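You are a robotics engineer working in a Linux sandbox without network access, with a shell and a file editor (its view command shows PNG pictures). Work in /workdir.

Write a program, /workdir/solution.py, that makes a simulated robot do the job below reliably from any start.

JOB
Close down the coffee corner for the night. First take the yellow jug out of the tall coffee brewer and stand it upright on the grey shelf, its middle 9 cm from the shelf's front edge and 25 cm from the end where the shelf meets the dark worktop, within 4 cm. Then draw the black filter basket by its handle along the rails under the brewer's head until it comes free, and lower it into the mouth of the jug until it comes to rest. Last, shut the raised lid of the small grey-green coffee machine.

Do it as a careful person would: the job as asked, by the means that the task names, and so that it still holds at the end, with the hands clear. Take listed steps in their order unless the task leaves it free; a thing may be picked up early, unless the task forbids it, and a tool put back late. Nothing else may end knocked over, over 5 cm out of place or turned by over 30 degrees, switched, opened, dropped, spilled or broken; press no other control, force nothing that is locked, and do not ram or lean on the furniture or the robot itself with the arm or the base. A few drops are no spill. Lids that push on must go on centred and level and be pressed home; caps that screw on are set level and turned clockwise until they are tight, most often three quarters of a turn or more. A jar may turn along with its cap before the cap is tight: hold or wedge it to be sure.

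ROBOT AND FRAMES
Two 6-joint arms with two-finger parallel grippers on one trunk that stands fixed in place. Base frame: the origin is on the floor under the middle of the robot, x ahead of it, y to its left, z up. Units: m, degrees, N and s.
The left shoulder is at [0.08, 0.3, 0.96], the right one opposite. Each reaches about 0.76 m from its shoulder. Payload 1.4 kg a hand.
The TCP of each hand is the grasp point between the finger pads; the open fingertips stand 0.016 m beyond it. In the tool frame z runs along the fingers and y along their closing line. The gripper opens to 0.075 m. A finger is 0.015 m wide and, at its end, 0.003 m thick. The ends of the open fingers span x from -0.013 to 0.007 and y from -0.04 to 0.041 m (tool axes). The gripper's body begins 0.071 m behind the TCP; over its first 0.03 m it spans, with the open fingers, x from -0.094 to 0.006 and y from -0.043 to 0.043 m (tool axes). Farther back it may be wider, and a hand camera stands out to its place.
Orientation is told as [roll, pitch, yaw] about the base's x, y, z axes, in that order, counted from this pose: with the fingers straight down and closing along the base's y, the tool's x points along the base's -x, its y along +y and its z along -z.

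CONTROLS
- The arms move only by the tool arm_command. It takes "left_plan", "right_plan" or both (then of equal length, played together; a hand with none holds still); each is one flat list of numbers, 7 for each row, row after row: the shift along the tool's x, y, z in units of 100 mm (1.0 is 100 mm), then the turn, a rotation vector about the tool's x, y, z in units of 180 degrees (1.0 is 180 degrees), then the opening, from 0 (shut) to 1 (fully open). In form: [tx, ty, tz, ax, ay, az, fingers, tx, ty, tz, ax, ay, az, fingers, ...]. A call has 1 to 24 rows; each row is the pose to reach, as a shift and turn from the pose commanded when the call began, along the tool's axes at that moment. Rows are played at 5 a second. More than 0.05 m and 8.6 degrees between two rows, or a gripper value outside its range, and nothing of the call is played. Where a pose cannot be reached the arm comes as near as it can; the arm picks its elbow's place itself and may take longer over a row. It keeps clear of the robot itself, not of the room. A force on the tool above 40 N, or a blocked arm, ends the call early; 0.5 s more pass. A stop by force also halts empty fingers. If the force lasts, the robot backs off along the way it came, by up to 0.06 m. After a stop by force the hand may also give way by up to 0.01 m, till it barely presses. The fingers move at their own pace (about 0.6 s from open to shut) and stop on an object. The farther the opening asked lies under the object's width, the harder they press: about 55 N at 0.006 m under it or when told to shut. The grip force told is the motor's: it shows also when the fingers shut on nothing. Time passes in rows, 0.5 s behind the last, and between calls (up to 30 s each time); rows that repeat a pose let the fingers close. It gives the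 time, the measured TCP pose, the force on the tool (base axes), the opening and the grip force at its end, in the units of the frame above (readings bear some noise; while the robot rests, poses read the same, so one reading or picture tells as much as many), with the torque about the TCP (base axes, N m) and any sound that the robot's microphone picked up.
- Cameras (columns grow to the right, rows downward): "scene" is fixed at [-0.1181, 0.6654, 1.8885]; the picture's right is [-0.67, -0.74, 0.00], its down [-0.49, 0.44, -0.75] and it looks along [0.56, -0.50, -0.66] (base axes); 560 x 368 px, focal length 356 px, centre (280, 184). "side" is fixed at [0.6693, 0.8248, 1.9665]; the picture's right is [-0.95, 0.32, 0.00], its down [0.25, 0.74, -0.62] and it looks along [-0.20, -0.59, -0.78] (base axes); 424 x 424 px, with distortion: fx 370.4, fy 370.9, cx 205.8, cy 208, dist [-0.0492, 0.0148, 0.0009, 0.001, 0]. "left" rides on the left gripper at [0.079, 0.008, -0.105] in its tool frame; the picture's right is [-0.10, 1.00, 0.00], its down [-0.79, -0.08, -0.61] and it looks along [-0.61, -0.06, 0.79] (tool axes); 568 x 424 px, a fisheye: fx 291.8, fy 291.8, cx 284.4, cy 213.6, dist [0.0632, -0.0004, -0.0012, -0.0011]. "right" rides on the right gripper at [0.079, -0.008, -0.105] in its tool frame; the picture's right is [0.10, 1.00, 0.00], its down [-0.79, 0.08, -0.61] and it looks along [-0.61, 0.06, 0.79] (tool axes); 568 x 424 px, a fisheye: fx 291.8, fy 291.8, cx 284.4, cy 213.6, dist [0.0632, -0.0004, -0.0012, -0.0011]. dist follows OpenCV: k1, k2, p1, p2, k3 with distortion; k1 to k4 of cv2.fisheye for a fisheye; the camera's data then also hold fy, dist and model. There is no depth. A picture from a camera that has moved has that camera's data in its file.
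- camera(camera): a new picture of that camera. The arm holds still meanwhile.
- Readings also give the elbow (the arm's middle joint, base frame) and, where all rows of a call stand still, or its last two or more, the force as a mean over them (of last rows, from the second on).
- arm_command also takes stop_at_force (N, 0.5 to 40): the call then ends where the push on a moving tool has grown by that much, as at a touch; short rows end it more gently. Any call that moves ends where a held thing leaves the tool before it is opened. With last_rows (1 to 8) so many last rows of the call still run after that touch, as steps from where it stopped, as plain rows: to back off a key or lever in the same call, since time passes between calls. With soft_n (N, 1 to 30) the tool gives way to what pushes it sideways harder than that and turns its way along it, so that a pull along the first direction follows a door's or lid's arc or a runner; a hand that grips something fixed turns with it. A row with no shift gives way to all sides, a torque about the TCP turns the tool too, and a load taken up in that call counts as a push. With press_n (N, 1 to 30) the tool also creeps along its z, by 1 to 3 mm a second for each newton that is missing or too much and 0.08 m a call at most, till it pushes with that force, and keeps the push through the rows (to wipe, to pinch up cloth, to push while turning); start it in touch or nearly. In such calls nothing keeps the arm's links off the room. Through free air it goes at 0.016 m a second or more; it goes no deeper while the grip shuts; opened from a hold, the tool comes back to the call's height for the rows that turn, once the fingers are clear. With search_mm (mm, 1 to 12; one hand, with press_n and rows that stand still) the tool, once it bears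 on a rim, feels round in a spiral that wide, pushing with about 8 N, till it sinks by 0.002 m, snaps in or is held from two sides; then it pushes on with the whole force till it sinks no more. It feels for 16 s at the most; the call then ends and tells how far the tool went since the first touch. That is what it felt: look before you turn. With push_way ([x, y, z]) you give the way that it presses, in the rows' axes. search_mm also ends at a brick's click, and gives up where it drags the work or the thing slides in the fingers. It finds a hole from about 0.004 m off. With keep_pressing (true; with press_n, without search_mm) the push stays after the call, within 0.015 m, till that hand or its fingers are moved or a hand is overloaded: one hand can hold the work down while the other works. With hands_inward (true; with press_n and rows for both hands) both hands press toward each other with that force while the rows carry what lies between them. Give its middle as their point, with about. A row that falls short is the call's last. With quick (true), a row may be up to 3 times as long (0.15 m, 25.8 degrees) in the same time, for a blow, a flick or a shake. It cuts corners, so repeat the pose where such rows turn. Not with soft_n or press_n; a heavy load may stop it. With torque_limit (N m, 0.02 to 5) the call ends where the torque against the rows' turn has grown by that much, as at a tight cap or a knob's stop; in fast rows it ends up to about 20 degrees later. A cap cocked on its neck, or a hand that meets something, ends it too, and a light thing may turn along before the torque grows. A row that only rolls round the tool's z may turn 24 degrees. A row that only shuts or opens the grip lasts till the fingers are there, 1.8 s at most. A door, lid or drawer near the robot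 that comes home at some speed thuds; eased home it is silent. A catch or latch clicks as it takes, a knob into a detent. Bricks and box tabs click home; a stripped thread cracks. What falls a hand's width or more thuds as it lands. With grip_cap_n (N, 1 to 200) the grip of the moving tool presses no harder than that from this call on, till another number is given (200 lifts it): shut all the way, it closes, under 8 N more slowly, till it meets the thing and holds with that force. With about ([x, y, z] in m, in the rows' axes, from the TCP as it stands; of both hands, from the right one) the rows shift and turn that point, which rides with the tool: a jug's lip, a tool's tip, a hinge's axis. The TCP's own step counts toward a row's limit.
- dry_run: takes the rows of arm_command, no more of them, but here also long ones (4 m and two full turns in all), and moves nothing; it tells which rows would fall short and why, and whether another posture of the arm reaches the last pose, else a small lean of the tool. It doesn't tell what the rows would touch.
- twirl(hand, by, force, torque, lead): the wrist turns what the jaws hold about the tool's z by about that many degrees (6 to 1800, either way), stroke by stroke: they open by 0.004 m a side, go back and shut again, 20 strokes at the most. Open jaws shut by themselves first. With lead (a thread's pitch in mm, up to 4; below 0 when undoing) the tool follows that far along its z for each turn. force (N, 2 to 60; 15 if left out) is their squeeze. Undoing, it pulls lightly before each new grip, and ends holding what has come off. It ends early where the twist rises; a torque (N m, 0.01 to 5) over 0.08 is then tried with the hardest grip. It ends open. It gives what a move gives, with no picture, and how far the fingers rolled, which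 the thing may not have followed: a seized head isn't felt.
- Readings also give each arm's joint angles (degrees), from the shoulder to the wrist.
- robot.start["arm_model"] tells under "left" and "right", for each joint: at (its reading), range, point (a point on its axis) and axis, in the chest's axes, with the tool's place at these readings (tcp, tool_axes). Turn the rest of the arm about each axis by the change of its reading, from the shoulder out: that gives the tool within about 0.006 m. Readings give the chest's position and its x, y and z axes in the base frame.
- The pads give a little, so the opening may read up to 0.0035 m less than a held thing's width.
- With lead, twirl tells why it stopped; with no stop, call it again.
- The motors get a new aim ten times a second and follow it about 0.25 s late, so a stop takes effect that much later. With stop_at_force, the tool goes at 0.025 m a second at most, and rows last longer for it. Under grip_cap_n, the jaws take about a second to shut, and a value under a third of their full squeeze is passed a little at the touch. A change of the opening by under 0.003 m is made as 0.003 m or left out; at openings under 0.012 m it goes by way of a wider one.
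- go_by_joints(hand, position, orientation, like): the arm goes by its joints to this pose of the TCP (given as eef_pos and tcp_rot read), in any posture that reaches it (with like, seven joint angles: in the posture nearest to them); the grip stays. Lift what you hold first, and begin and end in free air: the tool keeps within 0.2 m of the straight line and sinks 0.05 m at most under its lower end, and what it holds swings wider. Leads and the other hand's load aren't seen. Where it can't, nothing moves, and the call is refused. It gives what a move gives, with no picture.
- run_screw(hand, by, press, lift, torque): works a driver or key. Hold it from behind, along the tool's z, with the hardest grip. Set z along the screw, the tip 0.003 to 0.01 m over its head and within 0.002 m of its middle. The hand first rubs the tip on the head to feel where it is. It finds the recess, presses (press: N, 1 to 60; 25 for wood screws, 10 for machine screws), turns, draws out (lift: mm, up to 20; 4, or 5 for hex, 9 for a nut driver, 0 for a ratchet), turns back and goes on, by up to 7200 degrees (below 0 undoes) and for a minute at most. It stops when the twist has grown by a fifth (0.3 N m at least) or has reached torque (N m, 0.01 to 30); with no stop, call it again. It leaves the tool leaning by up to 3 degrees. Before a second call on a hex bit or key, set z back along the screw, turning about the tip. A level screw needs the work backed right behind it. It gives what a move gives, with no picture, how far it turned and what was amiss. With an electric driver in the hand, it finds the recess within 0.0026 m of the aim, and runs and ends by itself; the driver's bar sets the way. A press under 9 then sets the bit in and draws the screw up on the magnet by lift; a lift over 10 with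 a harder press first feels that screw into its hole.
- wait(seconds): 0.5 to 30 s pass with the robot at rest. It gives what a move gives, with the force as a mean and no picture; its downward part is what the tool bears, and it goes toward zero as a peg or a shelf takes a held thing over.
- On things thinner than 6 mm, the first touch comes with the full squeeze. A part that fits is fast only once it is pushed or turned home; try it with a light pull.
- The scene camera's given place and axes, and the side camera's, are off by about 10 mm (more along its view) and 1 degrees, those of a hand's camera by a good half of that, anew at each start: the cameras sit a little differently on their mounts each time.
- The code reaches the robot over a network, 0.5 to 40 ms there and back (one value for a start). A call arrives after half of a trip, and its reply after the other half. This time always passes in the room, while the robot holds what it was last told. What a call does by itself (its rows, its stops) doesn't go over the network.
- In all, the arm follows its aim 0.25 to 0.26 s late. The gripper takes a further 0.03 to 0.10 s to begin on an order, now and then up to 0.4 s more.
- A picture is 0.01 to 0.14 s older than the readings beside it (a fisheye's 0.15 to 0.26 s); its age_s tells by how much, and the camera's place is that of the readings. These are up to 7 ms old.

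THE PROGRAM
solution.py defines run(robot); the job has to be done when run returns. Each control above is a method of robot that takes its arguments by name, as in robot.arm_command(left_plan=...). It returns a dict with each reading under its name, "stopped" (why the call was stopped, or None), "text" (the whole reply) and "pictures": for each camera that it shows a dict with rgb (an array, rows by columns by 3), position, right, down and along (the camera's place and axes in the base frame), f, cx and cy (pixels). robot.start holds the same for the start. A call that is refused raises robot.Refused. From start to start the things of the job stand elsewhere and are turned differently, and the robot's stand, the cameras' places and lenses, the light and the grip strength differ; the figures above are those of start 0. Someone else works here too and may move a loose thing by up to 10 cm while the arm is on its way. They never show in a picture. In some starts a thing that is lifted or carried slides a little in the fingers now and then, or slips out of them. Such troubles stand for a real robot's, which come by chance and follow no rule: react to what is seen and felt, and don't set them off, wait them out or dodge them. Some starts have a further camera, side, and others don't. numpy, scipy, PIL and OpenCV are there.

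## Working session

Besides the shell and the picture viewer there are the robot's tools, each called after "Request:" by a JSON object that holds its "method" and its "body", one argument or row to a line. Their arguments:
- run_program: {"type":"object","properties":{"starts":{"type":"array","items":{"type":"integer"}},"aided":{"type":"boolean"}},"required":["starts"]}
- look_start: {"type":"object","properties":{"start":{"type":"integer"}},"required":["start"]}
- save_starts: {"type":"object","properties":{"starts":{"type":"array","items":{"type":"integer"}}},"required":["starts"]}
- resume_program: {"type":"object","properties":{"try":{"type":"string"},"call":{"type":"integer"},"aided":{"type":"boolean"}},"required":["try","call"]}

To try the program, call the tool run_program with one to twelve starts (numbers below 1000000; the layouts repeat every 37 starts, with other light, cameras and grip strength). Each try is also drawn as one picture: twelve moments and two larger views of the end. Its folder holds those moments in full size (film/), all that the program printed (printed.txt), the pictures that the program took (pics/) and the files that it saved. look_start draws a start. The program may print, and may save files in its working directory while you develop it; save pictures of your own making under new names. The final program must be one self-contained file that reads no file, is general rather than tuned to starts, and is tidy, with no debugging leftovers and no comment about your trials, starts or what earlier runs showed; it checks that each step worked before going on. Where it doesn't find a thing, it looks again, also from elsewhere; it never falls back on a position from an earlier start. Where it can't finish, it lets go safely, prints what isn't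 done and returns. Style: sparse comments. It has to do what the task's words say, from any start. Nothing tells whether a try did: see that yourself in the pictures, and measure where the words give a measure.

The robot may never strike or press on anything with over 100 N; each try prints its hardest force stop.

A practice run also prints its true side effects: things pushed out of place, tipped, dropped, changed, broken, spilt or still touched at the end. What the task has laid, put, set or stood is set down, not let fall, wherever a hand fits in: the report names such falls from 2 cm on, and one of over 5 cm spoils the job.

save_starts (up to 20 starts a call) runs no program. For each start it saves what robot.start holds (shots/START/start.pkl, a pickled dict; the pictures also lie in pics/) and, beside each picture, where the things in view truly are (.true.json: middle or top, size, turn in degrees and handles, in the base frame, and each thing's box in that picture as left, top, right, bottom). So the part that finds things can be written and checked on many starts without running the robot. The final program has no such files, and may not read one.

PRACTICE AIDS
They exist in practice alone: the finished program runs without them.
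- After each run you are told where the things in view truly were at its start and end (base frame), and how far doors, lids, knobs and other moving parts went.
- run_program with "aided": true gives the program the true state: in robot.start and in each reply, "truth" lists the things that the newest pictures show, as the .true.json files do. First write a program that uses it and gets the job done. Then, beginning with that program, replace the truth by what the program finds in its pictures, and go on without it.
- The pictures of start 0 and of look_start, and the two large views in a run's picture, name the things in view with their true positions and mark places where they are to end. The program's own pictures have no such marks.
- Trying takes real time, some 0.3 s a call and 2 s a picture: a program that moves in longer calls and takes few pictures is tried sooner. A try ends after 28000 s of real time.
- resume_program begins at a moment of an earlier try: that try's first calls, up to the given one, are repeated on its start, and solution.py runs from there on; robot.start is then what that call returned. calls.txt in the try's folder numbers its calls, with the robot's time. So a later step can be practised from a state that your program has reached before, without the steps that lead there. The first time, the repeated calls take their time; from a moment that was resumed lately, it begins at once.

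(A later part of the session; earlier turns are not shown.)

View /workdir/dev/m.png

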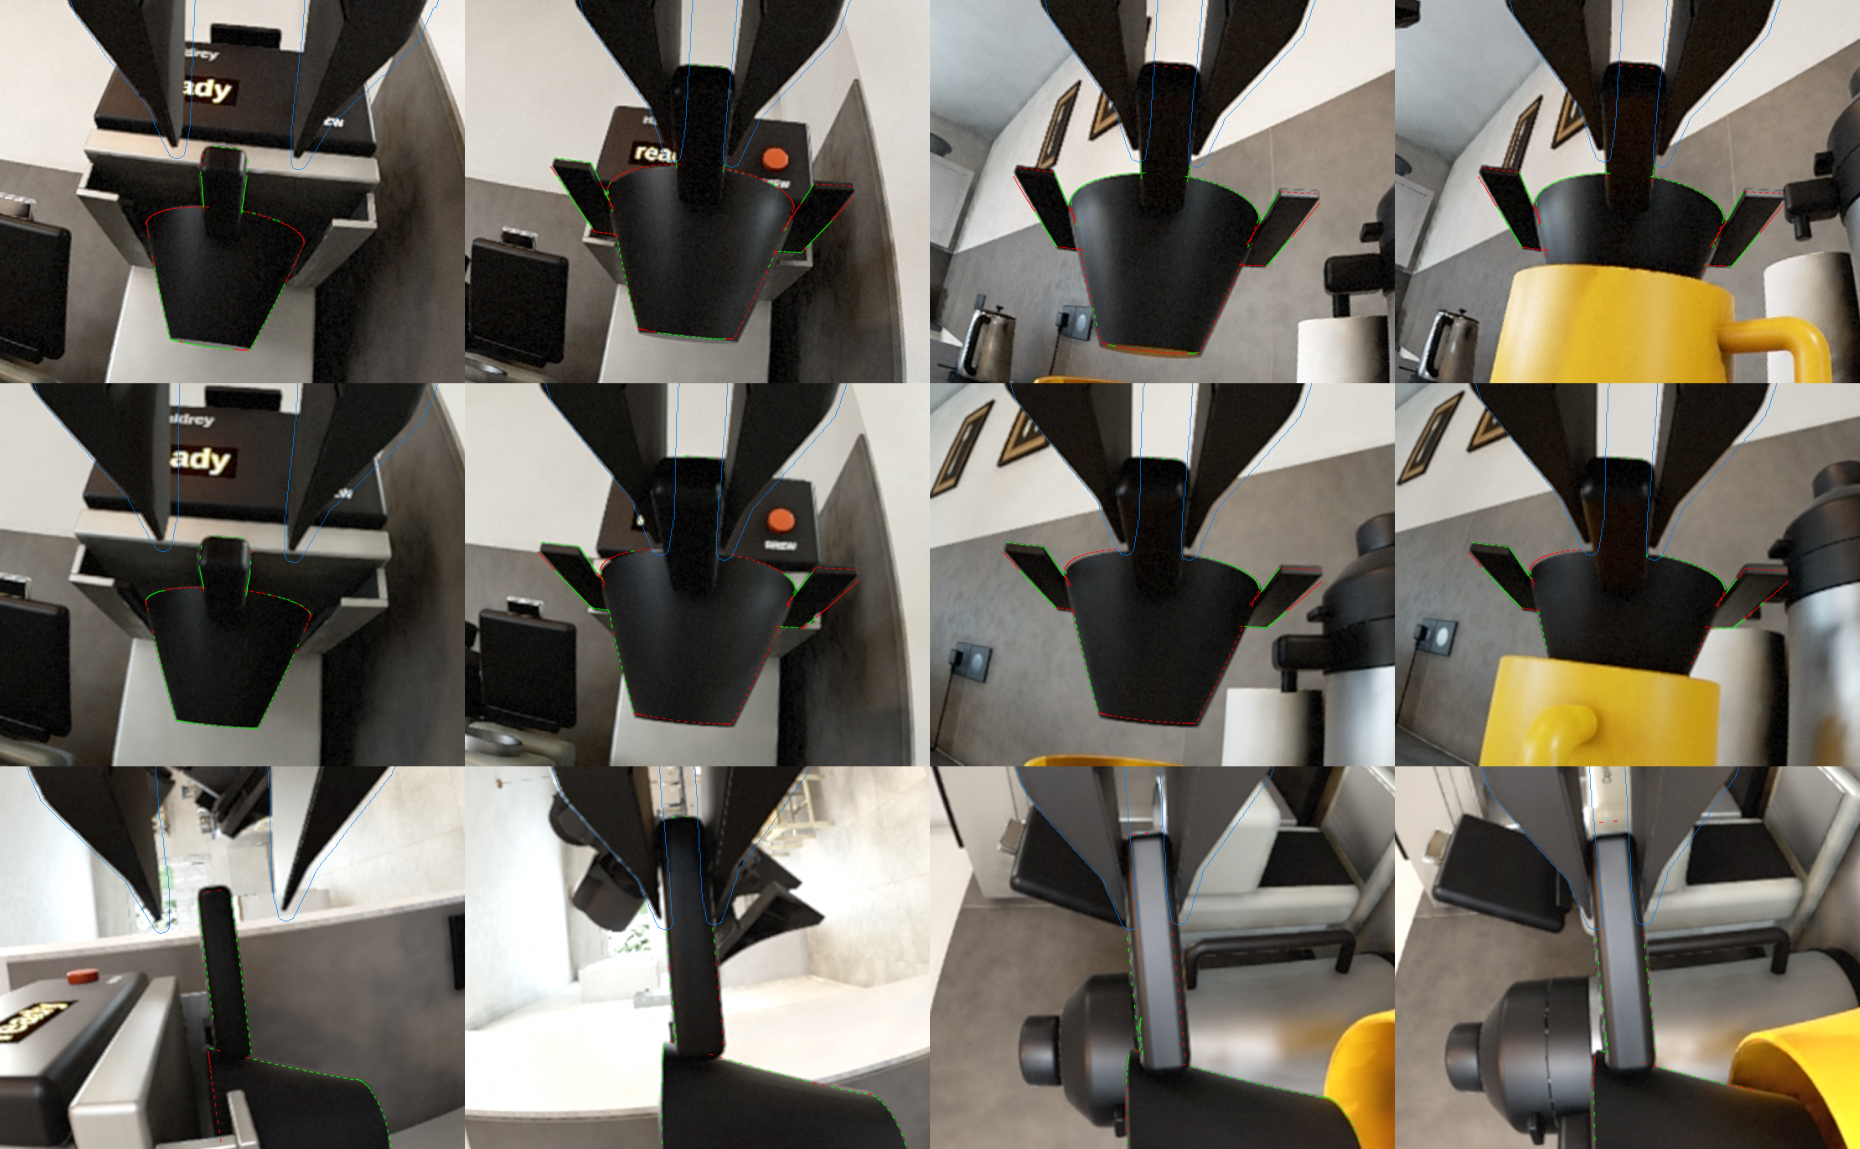

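```bash
cd /workdir && wc -l src/*.py dev/*.py && cat dev/mk.sh && cat src/a_geo.py src/b_see.py
```

```text
   275 src/a_geo.py
   460 src/b_see.py
   106 src/c_hand.py
   163 src/d_plan.py
   381 src/e_job.py
    26 dev/ba.py
    34 dev/ba0.py
    38 dev/bk.py
    46 dev/bk2.py
    37 dev/cam.py
    20 dev/data.py
    42 dev/dbg.py
     5 dev/ed.py
    29 dev/err1.py
    14 dev/ex1.py
    14 dev/ex2.py
     7 dev/ex3.py
    10 dev/fit1.py
    20 dev/fit2.py
     7 dev/grip0.py
    16 dev/grip1.py
    52 dev/gripm.py
    56 dev/hook.py
    17 dev/hs.py
     9 dev/hv.py
    17 dev/js.py
    54 dev/kin.py
    10 dev/lay.py
     8 dev/mm.py
    14 dev/mont.py
    38 dev/mot.py
    55 dev/p1.py
    16 dev/p2.py
     6 dev/p3.py
     7 dev/rs.py
    54 dev/scn.py
     7 dev/show.py
    27 dev/st1.py
    29 dev/st2.py
    10 dev/t1.py
    12 dev/t2.py
    15 dev/t3.py
    31 dev/t4.py
    16 dev/tab.py
   141 dev/trk.py
     9 dev/vw.py
     8 dev/zoom.py
  2468 total
#!/bin/bash
cd /workdir
cat src/a_geo.py src/b_see.py src/c_hand.py src/d_plan.py src/e_job.py dev/dbg.py "$@" dev/hook.py | grep -v '^from [a-e]_[a-z]* import' > solution.py
python -c "import ast;ast.parse(open('solution.py').read())"
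"""Closes down the coffee corner: jug onto the shelf, filter basket into the jug, pad machine's lid shut.

Room coordinates have the base's axes and start at the shelf's top front corner next to the dark worktop.
"""
import copy
import itertools
from collections import namedtuple

import cv2
import numpy as np
from scipy.sparse.csgraph import dijkstra
from scipy.spatial import KDTree
from scipy.spatial.transform import Rotation

X, Y, Z = np.eye(3)
DOWN = np.diag([-1.0, 1, -1])

SHELF_HEIGHT = 0.9
WALL_Y, BREWER_Y, MACHINE_Y = -0.961, -0.805, -0.588
PLATE_Z = 0.028
JUG_R, JUG_WALL, JUG_H = 0.0665, 0.004, 0.19
LOOP_R, LOOP_LOW, LOOP_HIGH, BAR_R = 0.109, 0.045, 0.165, 0.0075
JUG_GOAL = np.array([0.09, -0.25, 0])
BASKET_HOME = np.array([0.126, BREWER_Y, 0.401])
HANDLE_BOX = (-0.148, -0.0105, -0.008), (-0.062, 0.0105, 0.008)
EARS_BOX = (-0.058, -0.088, 0.005), (0.058, 0.088, 0.011)
HINGE, TAB_EDGE = np.array([0.225, MACHINE_Y, 0.285]), np.array([-0.162, 0, 0.017])
LID_BOX = (-0.1417, -0.0671, 0), (0.0163, 0.0671, 0.0181)
UPPER_ARM, FOREARM, WRIST_LINK, HAND_LENGTH, HAND_OFFSET = 0.264, 0.2523, 0.0739, 0.1665, 0.0438
FULL_OPENING = 0.075

Load = namedtuple('Load', 'names frame balls middle weight')
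Grip = namedtuple('Grip', 'part way opening width merit')


class Setback(Exception):
    """A step has not worked; it may be tried again."""


def norm(v):
    return np.linalg.norm(v, axis=-1)


def unit(v):
    return v / (norm(v)[..., None] + 1e-12)


def dot(a, b):
    return np.sum(a * b, -1)


def wrap(degrees):
    return (degrees + 180) % 360 - 180


def rot(axis, degrees):
    return Rotation.from_rotvec(np.radians(degrees) * axis).as_matrix()


def heading(degrees):
    return rot(Z, degrees)[:, 0]


def bearing(v):
    return np.degrees(np.arctan2(v[..., 1], v[..., 0]))


def pose(p=(0, 0, 0), R=np.eye(3)):
    T = np.eye(4)
    T[:3, :3], T[:3, 3] = R, p
    return T


def tool(p, azimuth, dip, roll=0):
    return pose(p, rot(Z, azimuth) @ rot(Y, dip - 90) @ DOWN @ rot(Z, roll))


def shifted(T, v):
    return pose(v) @ T


def backed(T, distance):
    return T @ pose(-distance * Z)


def carry(T, points):
    return points @ T[:3, :3].T + T[:3, 3]


def inverse(T):
    return np.linalg.inv(T)


def gap(A, B):
    turn = Rotation.from_matrix(A[:3, :3].T @ B[:3, :3]).magnitude()
    return norm(A[:3, 3] - B[:3, 3]), np.degrees(turn)


def tilt(T):
    return np.degrees(np.arccos(np.clip(T[2, 2], -1, 1)))


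def between(way, step=0.02, turn=5):
    """The poses along straight lines through the given ones, the first left out."""
    poses = []
    for A, B in zip(way, way[1:]):
        distance, angle = gap(A, B)
        count = max(1, int(np.ceil(max(distance / step, angle / turn))))
        share = np.arange(1, count + 1)[:, None] / count
        spin = Rotation.from_matrix(A[:3, :3].T @ B[:3, :3]).as_rotvec()
        T = np.tile(np.eye(4), (count, 1, 1))
        T[:, :3, :3] = A[:3, :3] @ Rotation.from_rotvec(share * spin).as_matrix()
        T[:, :3, 3] = A[:3, 3] + share * (B[:3, 3] - A[:3, 3])
        poses.append(T)
    return np.concatenate(poses)


def posture(base, T):
    """For many tool poses: the room left to the arm's limits (mm or degrees) and where its joints lie."""
    p, x, z = T[:, :3, 3], T[:, :3, 0], T[:, :3, 2]
    wrist = p - HAND_OFFSET * x - HAND_LENGTH * z
    out = unit((wrist - base) * [1, 1, 0])
    across = np.cross(Z, out)
    link = unit(z - dot(z, across)[:, None] * across)
    knuckle = wrist - WRIST_LINK * link
    shoulder = base + 0.02 * out
    far, high = dot(knuckle - shoulder, out), knuckle[:, 2] - base[2]
    stretch = np.hypot(far, high)
    bend = np.arccos(np.clip((stretch ** 2 - UPPER_ARM ** 2 - FOREARM ** 2) / (2 * UPPER_ARM * FOREARM), -1, 1))
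    rise = np.arctan2(high, far) + np.arctan2(FOREARM * np.sin(bend), UPPER_ARM + FOREARM * np.cos(bend))
    under = np.cross(across, link)
    pitch = wrap(np.degrees(rise - bend - np.arctan2(link[:, 2], dot(link, out))) - 13.8)
    yaw = np.degrees(np.arcsin(np.clip(dot(z, across), -1, 1)))
    roll = np.degrees(np.arctan2(dot(x, np.cross(z, under)), dot(x, under)))
    room = np.min([(UPPER_ARM + FOREARM - stretch) * 1000, 178 - np.degrees(rise), 161 - np.degrees(bend),
                   88 - abs(pitch), 88 - abs(yaw), 118 - abs(roll), (dot(wrist - base, out) - 0.035) * 500], 0)
    elbow = shoulder + UPPER_ARM * (np.cos(rise)[:, None] * out + np.sin(rise)[:, None] * Z)
    return room, dict(shoulder=shoulder, elbow=elbow, knuckle=knuckle, wrist=wrist, link=link, across=across, up=-under)


def braced(base, T, load):
    """The poses to command so that the arm sags to the given ones under a load."""
    j, raised = posture(base, T)[1], T.copy()
    weight_at = (T @ load.frame @ [*load.middle, 1])[:, :3]
    joints = [(T[:, :3, 2], 'wrist', 10), (j['up'], 'wrist', 10), (j['across'], 'knuckle', 40), (j['across'], 'elbow', 80), (j['across'], 'shoulder', 80)]
    for axis, name, stiffness in joints:
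        torque = dot(axis, np.cross(weight_at - j[name], load.weight * Z))
        spin = Rotation.from_rotvec(axis * torque[:, None] / stiffness)
        raised[:, :3, :3], raised[:, :3, 3] = spin.as_matrix() @ raised[:, :3, :3], j[name] + spin.apply(raised[:, :3, 3] - j[name])
    return raised


def beads(a, b, count, radius):
    return np.c_[np.linspace(a, b, count), np.full(count, radius)]


def finger_balls(opening):
    parts = []
    for sign in (1, -1):
        def at(x, y, z):
            return x, sign * (opening / 2 + y), z
        parts += [beads(at(0.005, 0.001, 0.015), at(0.005, 0.001, -0.05), 9, 0.0015),
                  beads(at(-0.008, 0.001, 0.015), at(-0.046, 0.001, -0.042), 7, 0.0015),
                  beads(at(0.005, 0.005, -0.015), at(0.005, 0.02, -0.052), 5, 0.002)]
    return np.concatenate(parts)


def palm_balls(opening):
    parts = [beads((-0.044, 0, -0.095), (-0.044, 0, -0.17), 4, 0.031), beads((-0.082, 0, -0.08), (-0.082, 0, -0.088), 2, 0.014),
             beads((0.02, 0, -0.11), (0.06, 0, -0.11), 3, 0.008), beads((0.088, -0.006, -0.11), (0.088, 0.006, -0.11), 2, 0.02)]
    for y, z in [(0, -0.067), (0.02, -0.067), (0.037, -0.067), (opening / 2 + 0.016, -0.058)]:
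        parts += [beads((0, sign * y, z), (-0.088, sign * y, z), 6, 0.007) for sign in {1, -1 if y else 1}]
    return np.concatenate(parts)


def placed(T, balls):
    centres = np.einsum('nij,mj->nmi', T[:, :3, :3], balls[:, :3]) + T[:, None, :3, 3]
    return np.concatenate([centres, np.broadcast_to(balls[:, 3:], centres.shape[:2] + (1,))], -1)


def arm_balls(joints):
    j, balls = joints, []
    for a, b, count, radius in (('shoulder', 'elbow', 5, 0.045), ('elbow', 'knuckle', 8, 0.04), ('knuckle', 'wrist', 3, 0.034)):
        balls += [(j[a] + share * (j[b] - j[a]), radius) for share in np.linspace(0, 1, count, endpoint=False)]
    balls.append((j['wrist'] + 0.062 * j['up'], 0.036))
    for angle in np.arange(10) * np.pi / 5:
        balls.append((j['wrist'] + 0.089 * j['up'] + 0.028 * (np.cos(angle) * j['link'] + np.sin(angle) * j['across']), 0.008))
    return np.stack([np.c_[centre, np.full(len(centre), radius)] for centre, radius in balls], 1)


def basket_load(grip):
    parts = [beads((-0.053, y, 0.008), (0.053, y, 0.008), 4, 0.007) for y in (-0.082, 0.082)]
    for angle in range(0, 360, 30):
        parts.append(beads(0.022 * heading(angle) - 0.063 * Z, 0.057 * heading(angle) + 0.007 * Z, 3, 0.008))
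    return Load(('basket',), inverse(grip), np.concatenate(parts), (-0.02, 0, -0.02), 2.2)


def jug_load(grip, basket=None):
    parts = [beads((LOOP_R, 0, LOOP_LOW), (LOOP_R, 0, LOOP_HIGH), 5, BAR_R)]
    for angle in range(0, 360, 20):
        side = (JUG_R - 0.008) * heading(angle)
        parts.append(beads(side + 0.008 * Z, side + (JUG_H - 0.008) * Z, 4, 0.008))
    if basket is None:
        return Load(('jug',), inverse(grip), np.concatenate(parts), (0.005, 0, 0.08), 3.1)
    parts.append(placed(basket[None], np.r_[basket_load(grip).balls, beads(-0.14 * X, -0.07 * X, 4, 0.012)])[0])
    return Load(('jug', 'basket'), inverse(grip), np.concatenate(parts), (0, 0, 0.12), 5.3)


def to_box(P, lo, hi):
    return np.sqrt(sum((P[..., k] - np.clip(P[..., k], lo[k], hi[k])) ** 2 for k in range(3)))


def to_drum(P, x, y, z0, z1, r0, r1):
    height = np.clip(P[..., 2], z0, z1)
    side = np.hypot(P[..., 0] - x, P[..., 1] - y) - r0 - (r1 - r0) * (height - z0) / (z1 - z0)
    return np.hypot(np.maximum(side, 0), P[..., 2] - height)


def to_jug_wall(P):
    return np.hypot(np.hypot(P[..., 0], P[..., 1]) - JUG_R + JUG_WALL / 2, P[..., 2] - np.clip(P[..., 2], 0, JUG_H)) - JUG_WALL / 2


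def to_jug_loop(P):
    bars = [to_box(P, (JUG_R, 0, z), (LOOP_R, 0, z)) for z in (LOOP_LOW, LOOP_HIGH)]
    return np.min(bars + [to_box(P, (LOOP_R, 0, LOOP_LOW), (LOOP_R, 0, LOOP_HIGH))], 0) - BAR_R


def to_jug(P):
    return np.minimum(to_jug_wall(P), to_jug_loop(P))


def to_basket(P):
    return np.min([to_drum(P, 0, 0, -0.071, 0.015, 0.03, 0.065), to_box(P, *HANDLE_BOX),
                   to_box(P, *EARS_BOX)], 0)


def to_lid(P):
    return np.minimum(to_box(P, *LID_BOX), to_box(P, (-0.16, -0.02, -0.015), (-0.14, 0.02, 0.012)))


def centred(y, x0, x1, half, z0, z1):
    return (x0, y - half, z0), (x1, y + half, z1)


FLOORS = [((0, WALL_Y, -0.9), (0.41, 0, 0)), ((-0.21, 0, -0.9), (0.41, 1, 0)), centred(BREWER_Y, 0.027, 0.38, 0.098, 0, PLATE_Z)]
BLOCKS = [((0.008, -1.5, -0.9), (1, WALL_Y, 1.5)),
          ((0.012, WALL_Y, 0.05), (0.12, -0.95, 0.14)), ((0.048, WALL_Y, 0.01), (0.092, -0.925, 0.125)),
          centred(BREWER_Y, 0.22, 0.38, 0.099, 0, 0.45), centred(BREWER_Y, 0.027, 0.38, 0.101, 0.43, 0.56),
          centred(BREWER_Y + 0.085, 0.049, 0.22, 0.015, 0.4, 0.43), centred(BREWER_Y - 0.085, 0.049, 0.22, 0.015, 0.4, 0.43),
          centred(BREWER_Y - 0.062, 0.018, 0.03, 0.012, 0.48, 0.504),
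          centred(MACHINE_Y, 0.08, 0.35, 0.069, 0.165, 0.268), centred(MACHINE_Y, 0.071, 0.08, 0.012, 0.188, 0.212),
          centred(MACHINE_Y, 0.19, 0.35, 0.069, 0, 0.27), centred(MACHINE_Y, 0.067, 0.35, 0.075, 0, 0.022),
          centred(MACHINE_Y, 0.1, 0.17, 0.025, 0.14, 0.17)]
DRUMS = [(0.275, -0.407, 0, 0.41, 0.076, 0.076), (0.173, -0.461, 0.08, 0.27, 0.015, 0.015), (0.325, -0.27, 0, 0.255, 0.053, 0.053)]


def to_floors(P):
    return np.min([to_box(P, *box) for box in FLOORS], 0)


def to_furniture(P):
    distance, near = np.full(P.shape[:-1], 0.1), P[..., 0] > -0.09
    Q = np.asfortranarray(P[near])
    distance[near] = np.min([to_box(Q, *box) for box in BLOCKS] + [to_drum(Q, *drum) for drum in DRUMS], 0)
    return distance


def lid_pose(angle):
    return pose(HINGE, rot(Y, angle))


def clearance(balls, distance, frame=np.eye(4)):
    return (distance(carry(inverse(frame), balls[..., :3])) - balls[..., 3]).min(-1)


from a_geo import *


class Camera:
    def __init__(self, picture, T=None):
        self.rgb = np.asarray(picture['rgb'])
        self.focal = np.array([picture['f'], picture.get('fy', picture['f'])])
        self.centre = np.array([picture['cx'], picture['cy']])
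        self.fisheye = picture.get('model') == 'fisheye'
        self.dist = np.array(picture.get('dist', [0] * 5), float)
        axes = Rotation.from_matrix(np.array([picture['right'], picture['down'], picture['along']]).T).as_matrix()
        self.T = pose(picture['position'], axes) if T is None else T
        self.blind = np.zeros(self.rgb.shape[:2], np.uint8)
        red, green, blue = cv2.split(cv2.GaussianBlur(self.rgb.astype(np.float32), (0, 0), 0.7))
        self.grey = (red + green + blue) / 3
        self.gold = np.maximum(np.minimum(red, 1.5 * green) - 1.6 * blue, 0)
        self.purity = self.gold / (red + 25)
        self.yellow = np.clip((self.purity - 0.25) / 0.2, 0, 1)

    @property
    def eye(self):
        return self.T[:3, 3]

    def at(self, T):
        other = copy.copy(self)
        other.T = T
        return other

    def within(self, frame):
        return self.at(inverse(frame) @ self.T)

    def nudged(self, step, about):
        return self.at(pose(about + step[:3], Rotation.from_rotvec(step[3:]).as_matrix()) @ pose(-about) @ self.T)

    def project(self, points):
        q, k = (points - self.eye) @ self.T[:3, :3], self.dist
        if self.fisheye:
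            r = np.hypot(q[..., 0], q[..., 1]) + 1e-12
            angle = np.arctan2(r, q[..., 2])
            a2 = np.minimum(angle, 1.4) ** 2
            xy = q[..., :2] * (angle * (1 + a2 * (k[0] + a2 * (k[1] + a2 * (k[2] + a2 * k[3])))) / r)[..., None]
        else:
            x, y = np.moveaxis(q[..., :2] / np.maximum(q[..., 2:], 1e-3), -1, 0)
            r2 = np.minimum(x * x + y * y, 1.5)
            g = 1 + r2 * (k[0] + r2 * (k[1] + r2 * k[4]))
            xy = np.stack([x * g + 2 * k[2] * x * y + k[3] * (r2 + 2 * x * x), y * g + k[2] * (r2 + 2 * y * y) + 2 * k[3] * x * y], -1)
        return xy * self.focal + self.centre

    def pick(self, image, uv):
        return image[np.clip(uv[..., 1], 0, image.shape[0] - 1).astype(int), np.clip(uv[..., 0], 0, image.shape[1] - 1).astype(int)]

    def shows(self, uv):
        return np.all((uv > 3) & (uv < np.array(self.blind.shape[::-1]) - 4), -1) & (self.pick(self.blind, uv) == 0)

    def blot(self, corners):
        """Takes a convex body out of what the picture is trusted for."""
        share = np.linspace(0, 1, 7)[:, None, None, None]
        points = (corners[:, None] * share + corners[None] * (1 - share)).reshape(-1, 3)
        points = points[unit(points - self.eye) @ self.T[:3, 2] > 0.1]
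        if len(points):
            hull = cv2.convexHull(self.project(points).astype(np.int32))
            self.blind = self.blind.copy()
            cv2.fillConvexPoly(self.blind, hull, 1)
            cv2.polylines(self.blind, [hull], True, 1, 8)

    def sensitivity(self, points, about):
        uv = self.project(points)
< truncated lines 396-511 >
...0, 1.5):
        grid = (uv[:, None] + steps[:, None] * normal[:, None] + aside * normal[:, None, ::-1] * [-1, 1] - 0.5).astype(np.float32)
        profile = profile + cv2.remap(image, grid[..., 0], grid[..., 1], cv2.INTER_LINEAR, borderMode=cv2.BORDER_REPLICATE) / 3
    drop = profile[:, :-2] - profile[:, 2:]
    drop = np.where(shade[:, None] == 0, abs(drop), drop * shade[:, None])
    contrast = drop[:, 1:-1] / (profile[:, 2:-2] + 25)
    peak = (drop[:, 1:-1] >= drop[:, :-2]) & (drop[:, 1:-1] > drop[:, 2:])
    score = np.where(peak, np.tanh(contrast / 0.25), 0) * np.exp(-0.5 * (steps[2:-2] / (0.8 * reach)) ** 2)
    row, best = np.arange(len(uv)), score.argmax(1)
    a, b, c = (drop[row, best + k] for k in range(3))
    offset = steps[best + 2] + np.clip(0.5 * (a - c) / np.minimum(a - 2 * b + c, -1e-6), -0.5, 0.5)
    return offset, np.where(score[row, best] > 0, np.clip((contrast[row, best] - 0.04) / 0.16, 0, 1), 0)


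def edge_maps(image, blur):
    gx, gy = cv2.Sobel(image, cv2.CV_32F, 1, 0) / 4, cv2.Sobel(image, cv2.CV_32F, 0, 1) / 4
    slope = np.hypot(gx, gy) + 1e-6
    strength, maps = np.clip((slope / (image + 25) - 0.04) / 0.2, 0, 1), []
    for angle in np.arange(16) * np.pi / 8:
        facing = np.clip((-gx * float(np.cos(angle)) - gy * float(np.sin(angle))) / slope, 0, 1)
        thick = cv2.dilate(strength * np.where(facing > 0.6, facing, 0) ** 12, np.ones((blur, blur), np.uint8))
        maps.append(cv2.GaussianBlur(thick, (0, 0), blur / 2 + 0.3))
    maps = np.array(maps)
    return np.concatenate([maps, np.maximum(maps[:8], maps[8:])])


def edge_support(maps, uv, normal, shade):
    k = np.round(bearing(normal) / 22.5).astype(int)
    k = np.where(shade == 0, 16 + k % 8, (k + 8 * (shade < 0)) % 16)
    u, v = np.clip(uv[..., 0], 0, maps.shape[2] - 1).astype(int), np.clip(uv[..., 1], 0, maps.shape[1] - 1).astype(int)
    return maps[k, v, u].mean(-1)


def snap(shape, camera, image, spread, about, step=np.zeros(6), reaches=(6, 4, 3, 2, 2)):
    """Moves the camera till the shape's outline lies on the image's edges; gives the match (0 to 1) and the camera."""
    for reach in reaches:
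        moved = camera.nudged(step, about)
        points, uv, normal, shade = shape.seen(moved)
        if len(points) < 12:
            return 0, camera
        offset, weight = find_edges(image, uv, normal, shade, reach)
        J, change = np.einsum('ni,nij->nj', normal, moved.sensitivity(points, about + step[:3])), np.zeros(6)
        for _ in range(5):
            w = 0.25 * weight / (1 + ((offset - J @ change) / (0.3 * reach)) ** 2)
            change = np.linalg.solve(J.T @ (J * w[:, None]) + np.diag(spread ** -2), J.T @ (w * offset) - step / spread ** 2)
        step = step + change
    return np.mean(weight * np.exp(-0.5 * ((offset - J @ change) / 0.8) ** 2)), camera.nudged(step, about)


def locate(shape, camera, image, spread, about, tries=4):
    """As snap, after a search through the given spread of shifts and turns."""
    spread, outline = np.array(spread, float), shape.seen(camera)
    if len(outline[0]) < 20:
        return 0, camera
    points, uv, normal, shade = (column[::len(column) // 250 + 1] for column in outline)
    J, random = camera.sensitivity(points, about), np.random.default_rng(0)
    metric = np.einsum('nia,nib->ab', J, J) / len(points)
    steps = np.r_[np.zeros((1, 6)), 1.3 * spread * random.normal(size=(6000, 6))]
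    maps = {blur: edge_maps(image, blur) for blur in (9, 5, 3)}
    for blur, keep in ((9, 150), (9, 100), (5, 60), (5, 40), (3, 40)):
        moved = uv + (steps @ J.reshape(-1, 6).T).reshape(len(steps), -1, 2)
        best = steps[np.argsort(0.002 * dot(steps / spread, steps / spread) - edge_support(maps[blur], moved, normal, shade))[:keep]]
        scatter = np.linalg.cholesky(inverse(metric * 6 / blur ** 2 + np.diag((0.7 * spread) ** -2)))
        steps = np.repeat(best, 2000 // keep, 0)
        steps = np.r_[best, steps + random.normal(size=steps.shape) @ scatter.T]
    starts = []
    for step in best:
        if all((step - other) @ metric @ (step - other) > 9 for other in starts):
            starts.append(step)
    return max((snap(shape, camera, image, spread, about, step) for step in starts[:tries]), key=lambda fit: fit[0])


def corner_shape(lid, basket_in):
    s, b, m = Shape(0.012), BREWER_Y, MACHINE_Y
    s.line((0.409, WALL_Y, 0.599), (0.409, 1, 0.599), Z, -1, sparse=3)
    s.line((0.015, WALL_Y, 0.599), (0.409, WALL_Y, 0.599), Z, -1, sparse=2)
    s.line((0.015, WALL_Y, 0), (0.015, WALL_Y, 0.599), -X, -1, sparse=2)
    s.block((0, -1.46, -1), (0.5, WALL_Y, 2), inset=0.003)
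    s.line((0, 0, 0), (0.409, 0, 0), -Y, -1)
    s.line((0, WALL_Y, 0), (0, 0, 0), Z, 0, sparse=2)
    s.line((0, WALL_Y, -0.017), (0, 0, -0.017), -Z, 0, sparse=2)

    s.box(*centred(b, 0.0276, 0.38, 0.0978, 0, 0.029), -1, 0.004)
    s.box(*centred(b, 0.221, 0.38, 0.0984, 0.029, 0.43), 1, 0.003)
    s.box(*centred(b, 0.0357, 0.38, 0.0988, 0.43, 0.4483), 0, 0.002)
    s.box(*centred(b, 0.049, 0.38, 0.1009, 0.4483, 0.5447), 0, 0.003)
    s.box(*centred(b, 0.0297, 0.049, 0.1, 0.453, 0.5437), -1, 0.005)
    s.block(*centred(b, 0.036, 0.38, 0.1, 0.44, 0.555))
    s.line((0.0357, b - 0.099, 0.43), (0.0357, b + 0.099, 0.43), -Z, 1)
    s.line((0.0357, b - 0.099, 0.4483), (0.0357, b + 0.099, 0.4483), Z, 1)
    s.ring((0.021, b - 0.062, 0.492), 0.011, X, 1)
    for sign in (1, -1):
        s.box(*centred(b + sign * 0.0847, 0.05, 0.221, 0.0148, 0.4033, 0.4035), 0)
        s.line((0.05, b + sign * 0.07, 0.4033), (0.05, b + sign * 0.0994, 0.4033), -Z, 1)
        s.line((0.05, b + sign * 0.0994, 0.4033), (0.05, b + sign * 0.0994, 0.43), sign * Y, 1)
        s.line((0.0746, m + sign * 0.0579, 0.0213), (0.186, m + sign * 0.0579, 0.0213), sign * Y, -1)
        s.line((0.19, m + sign * 0.0519, 0.03), (0.19, m + sign * 0.0519, 0.165), sign * Y, -1)
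    if basket_in:
        s.drum(*BASKET_HOME[:2], 0.33, 0.4, 0.0295, 0.059, -1, foot=True)
        s.block(*HANDLE_BOX, pose(BASKET_HOME), 0)

    s.box(*centred(m, 0.0816, 0.2118, 0.0689, 0.1653, 0.2537), 1, 0.012)
    s.box(*centred(m, 0.19, 0.2605, 0.0681, 0.02, 0.2684), 1, 0.012)
    s.box(*centred(m, 0.0692, 0.35, 0.0744, 0, 0.0196), 1, 0.007)
    s.line((0.19, m - 0.052, 0.0297), (0.19, m + 0.052, 0.0297), -Z, -1)
    s.ring((0.073, m, 0.2), 0.0116, X, 1)
    s.box(*LID_BOX, -1, 0.007, lid_pose(lid))

    x, y = DRUMS[0][:2]
    s.drum(x, y, 0, 0.0237, 0.0753, 0.0753, -1, foot=True)
    s.drum(x, y, 0.0237, 0.2644, 0.075, 0.075, 0)
    s.drum(x, y, 0.2644, 0.338, 0.0753, 0.0753, -1)
    s.drum(x, y, 0.338, 0.3677, 0.0753, 0.046, -1)
    s.drum(x, y, 0.3677, 0.4057, 0.0346, 0.0346, -1, top=True, radius=0.006)
    s.ring((x, y, 0.0237), 0.0753, Z, -1, facing=Z)
    s.ring((x, y, 0.2644), 0.0753, Z, -1, facing=-Z)
    s.drum(*DRUMS[2][:2], 0, 0.2537, 0.0514, 0.0514, 1, foot=True, top=True)
    return s


def finger_shape(side, opening):
    s = Shape(0.003)
    for sign in (1, -1):
        def at(x, y, z):
            return x, sign * (y + opening / 2) + 0.001, z
        plated = sign == side
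        wide, knee, heel = (0.021, -0.0515, -0.0683) if plated else (0.023, -0.0545, -0.0624)
        outer = [at(0.0058, 0.0016, 0.016), at(0.0074, 0.0059, -0.0146), at(0.0074, wide, knee), at(0.0074, wide, heel)]
        inner = [at(0.0058, 0, 0.016), at(-0.0088, 0, 0.0155), at(-0.0473, 0, -0.0416)]
        for points, out in ((outer, sign * Y), (inner, -sign * Y - X)):
            for p, q in zip(points, points[1:]):
                s.line(p, q, out, -1)
        if plated:
            s.line(at(0.0074, -0.016, -0.0643), at(0.0074, -0.03, -0.0643), Z, -1)
        else:
            s.line(at(0.0074, wide, heel), at(-0.0176, wide, heel), -Z, -1)
    return s


def hand_parts(side, opening):
    """Convex parts of a gripper, as corners in its tool frame."""
    middle = [(0.007, 0.0065, -0.015), (-0.028, 0, -0.015), (0.007, 0, -0.015)]
    tip = [(0.007, 0, 0.016), (0.007, 0.002, 0.016), (-0.009, 0, 0.016), (-0.009, 0.002, 0.016)]
    root = [(0.007, 0.022, -0.052), (0.007, 0.022, -0.07), (0.007, 0, -0.07), (-0.06, 0, -0.06), (-0.06, 0.022, -0.07)]
    carriage = list(itertools.product((0.008, -0.02), (-0.038, 0.022), (-0.064, -0.08)))
    parts = [(np.array(part) + opening / 2 * Y) * [1, sign, 1] for sign in (1, -1) for part in (middle + tip, middle + root)]
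    return parts + [(np.array(carriage) + opening / 2 * Y) * [1, side, 1],
                    np.array(list(itertools.product((0.008, -0.09), (-0.046, 0.046), (-0.072, -0.11))))]


def camera_mount(picture, side, opening):
    """Where a hand's camera really sits, from the outline of the fingers in its picture."""
    along = unit(np.array([-0.609, -0.06 * side, 0.791]))
    down = unit(np.cross(along, [-0.098 * side, 0.995, 0]))
    camera = Camera(picture, pose((0.079, 0.008 * side, -0.105), np.array([np.cross(down, along), down, along]).T))
    return locate(finger_shape(side, opening), camera, camera.grey, [0.005] * 3 + [0.009] * 3, camera.eye)[1].T


def find_corner(camera, around, span):
    """The match, and the room's origin in the base frame as this camera sees it."""
    shape, steps = corner_shape(60, True), np.arange(-span, span + 0.001, 0.015)
    origins = around + np.array(list(itertools.product(steps[abs(steps) < 0.16], steps, [0])))
    points, _, normal, shade = shape.seen(camera.within(pose(around)))
    support = edge_support(edge_maps(camera.grey, 9), camera.project(points + origins[:, None]), normal, shade)
    starts = []
    for origin in origins[np.argsort(-support)]:
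        if len(starts) < 3 and all(norm(origin - other) > 0.04 for other in starts):
            starts.append(origin)
    middle, fits = np.array([0.1, -0.65, 0.2]), []
    for origin in starts:
        view = camera.within(pose(origin))
        match, view = locate(shape, view, view.grey, [0.015] * 6, view.eye, 2)
        fits.append((match, carry(camera.T @ inverse(view.T), middle) - middle))
    return max(fits, key=lambda fit: fit[0])


def jug_shape(loop):
    s = Shape(0.005, plain=True)
    s.drum(0, 0, 0.01, JUG_H, JUG_R, JUG_R, 1, top=True, radius=0.001)
    s.ring((0, 0, 0.008), JUG_R, Z, 1, -Z, 0.008)
    if loop:
        s.rod((LOOP_R, 0, LOOP_LOW + 0.01), (LOOP_R, 0, LOOP_HIGH - 0.01), BAR_R, 1)
        for z in (LOOP_LOW, LOOP_HIGH):
            s.rod((JUG_R + 0.003, 0, z), (LOOP_R - 0.01, 0, z), BAR_R, 1)
    return s


def ground(points):
    on_plate = (abs(points[..., 1] - BREWER_Y) < 0.1) & (points[..., 0] > 0.027)
    return PLATE_Z * on_plate


def spot_jug(view, around, span):
    """The likeliest place of the standing jug near a given one, and how clearly it shows there."""
    steps = np.arange(-span, span + 0.001, 0.006)
    feet = around + np.array(list(itertools.product(steps[abs(steps) < 0.16], steps, [0])))
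    feet[:, 2] = ground(feet)
    feet = feet[feet[:, 0] > 0]
    away = unit((feet - view.eye) * [1, 1, 0])
    lean = np.clip(JUG_R / norm((feet - view.eye)[:, :2]), 0, 0.9)[:, None]
    probes = [(feet - JUG_R * away, -Z), (feet + JUG_H * Z + np.sign(view.eye[2] - JUG_H - feet[:, 2:]) * JUG_R * away, Z)] * 2
    for sign, height in itertools.product((1, -1), (0.03, 0.08, 0.13, 0.18)):
        out = sign * np.cross(Z, away) * np.sqrt(1 - lean ** 2) - lean * away
        probes.append((feet + JUG_R * out + height * Z, out))
    score = 0
    for (edge, out), depth in itertools.product(probes, (0.007, 0.018)):
        inner, outer = view.project(edge - depth * out), view.project(edge + depth * out)
        usable = view.shows(inner) & view.shows(outer)
        score = score + usable * view.pick(view.yellow, inner) * (1 - view.pick(view.yellow, outer)) / (2 * len(probes))
    return score.max(), feet[score.argmax()]


def basket_shape(ears):
    s = Shape(0.004, plain=True)
    s.drum(0, 0, -0.071, 0.013, 0.0295, 0.065, -1, foot=True, top=True)
    s.box(*HANDLE_BOX, 0, 0.003)
    (x0, y0, z0), (x1, y1, z1) = EARS_BOX
    for ear in (((x0, y0, z0), (x1, -0.064, z1)), ((x0, 0.064, z0), (x1, y1, z1))):
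        if ears:
            s.box(*ear, -1)
        else:
            s.block(*ear)
    return s


def fit(shape, view, image, frame, spread, about):
    """The match, and the pose near the given one at which a thing's outline lies on the image's edges."""
    match, fitted = locate(shape, view.within(frame), image, spread, about, 2)
    return match, view.T @ inverse(fitted.T)


def fit_jug(view, jug, spread, loop=False, about=JUG_H / 2 * Z, basket=None):
    shape = jug_shape(loop).behind(basket=None if basket is None else inverse(jug) @ basket)
    return fit(shape, view, view.gold, jug, spread, about)


def fit_basket(view, basket, spread, ears=True, about=np.zeros(3), jug=None):
    shape = basket_shape(ears).behind(jug=None if jug is None else inverse(basket) @ jug)
    return fit(shape, view, view.grey, basket, spread, about)


def lid_angle(view, expected):
    """The lid's angle; the expected one unless another fits the picture clearly better."""
    angles, maps, scores = np.r_[expected, 0:96:2], edge_maps(view.grey, 3), []
    for angle in angles:
        shape = Shape(0.005, plain=True)
        shape.box(*LID_BOX, -1, 0.007, lid_pose(angle))
        _, uv, normal, shade = shape.seen(view)
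        scores.append(len(uv) and len(uv) * (edge_support(maps, uv, normal, shade) - 0.25))
    return angles[np.argmax(scores)] if max(scores) > scores[0] + 6 else expected


YAWS = np.arange(-180, 180, 3)


def loop_votes(view, foot, room):
    """For each turn of the jug, how well a handle there would fit thin yellow bars beside the body."""
    spots = [(LOOP_R, 0, z) for z in np.linspace(LOOP_LOW + 0.005, LOOP_HIGH - 0.005, 8)]
    spots += [(x, 0, z) for z in (LOOP_LOW, LOOP_HIGH) for x in (0.08, 0.09, 0.1)]
    points = foot + np.array([spots @ rot(Z, yaw).T for yaw in YAWS])
    across = unit(np.cross(Z, foot - view.eye))
    outward = np.sign((points - foot) @ across)[..., None] * across
    outward[:, 8:11], outward[:, 11:] = -Z, Z
    body = Shape(1, plain=True)
    body.drums.append((*foot - 0.003 * Z, foot[2] + JUG_H + 0.003, JUG_R + 0.005, JUG_R + 0.005))
    uv, next_to = view.project(points), view.project(points + 0.018 * outward)
    usable = view.shows(uv) & ~body.hidden(view.eye, points) & ~room.hidden(view.eye, points)
    contrast = np.clip((view.pick(view.purity, uv) - view.pick(view.purity, next_to)) / 0.2, 0, 1)
    votes = np.sum(usable * (2 * np.minimum(view.pick(view.yellow, uv), contrast) - 1), 1)
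    return votes - np.clip(votes, 0, 3)  # a few yellow spots may be a mirror image


def loop_bearing(votes):
    """Where the handle points: the middle of the best turns, which span the far side if it is hidden."""
    smooth = np.convolve(np.pad(votes, 2, 'wrap'), np.ones(5) / 5, 'valid')
    best = smooth > smooth.max() - 0.5
    runs = [np.cumprod(np.roll(best, -first)).sum() for first in range(len(YAWS))]
    return YAWS[np.argmax(runs)] + 1.5 * (max(runs) - 1)
```

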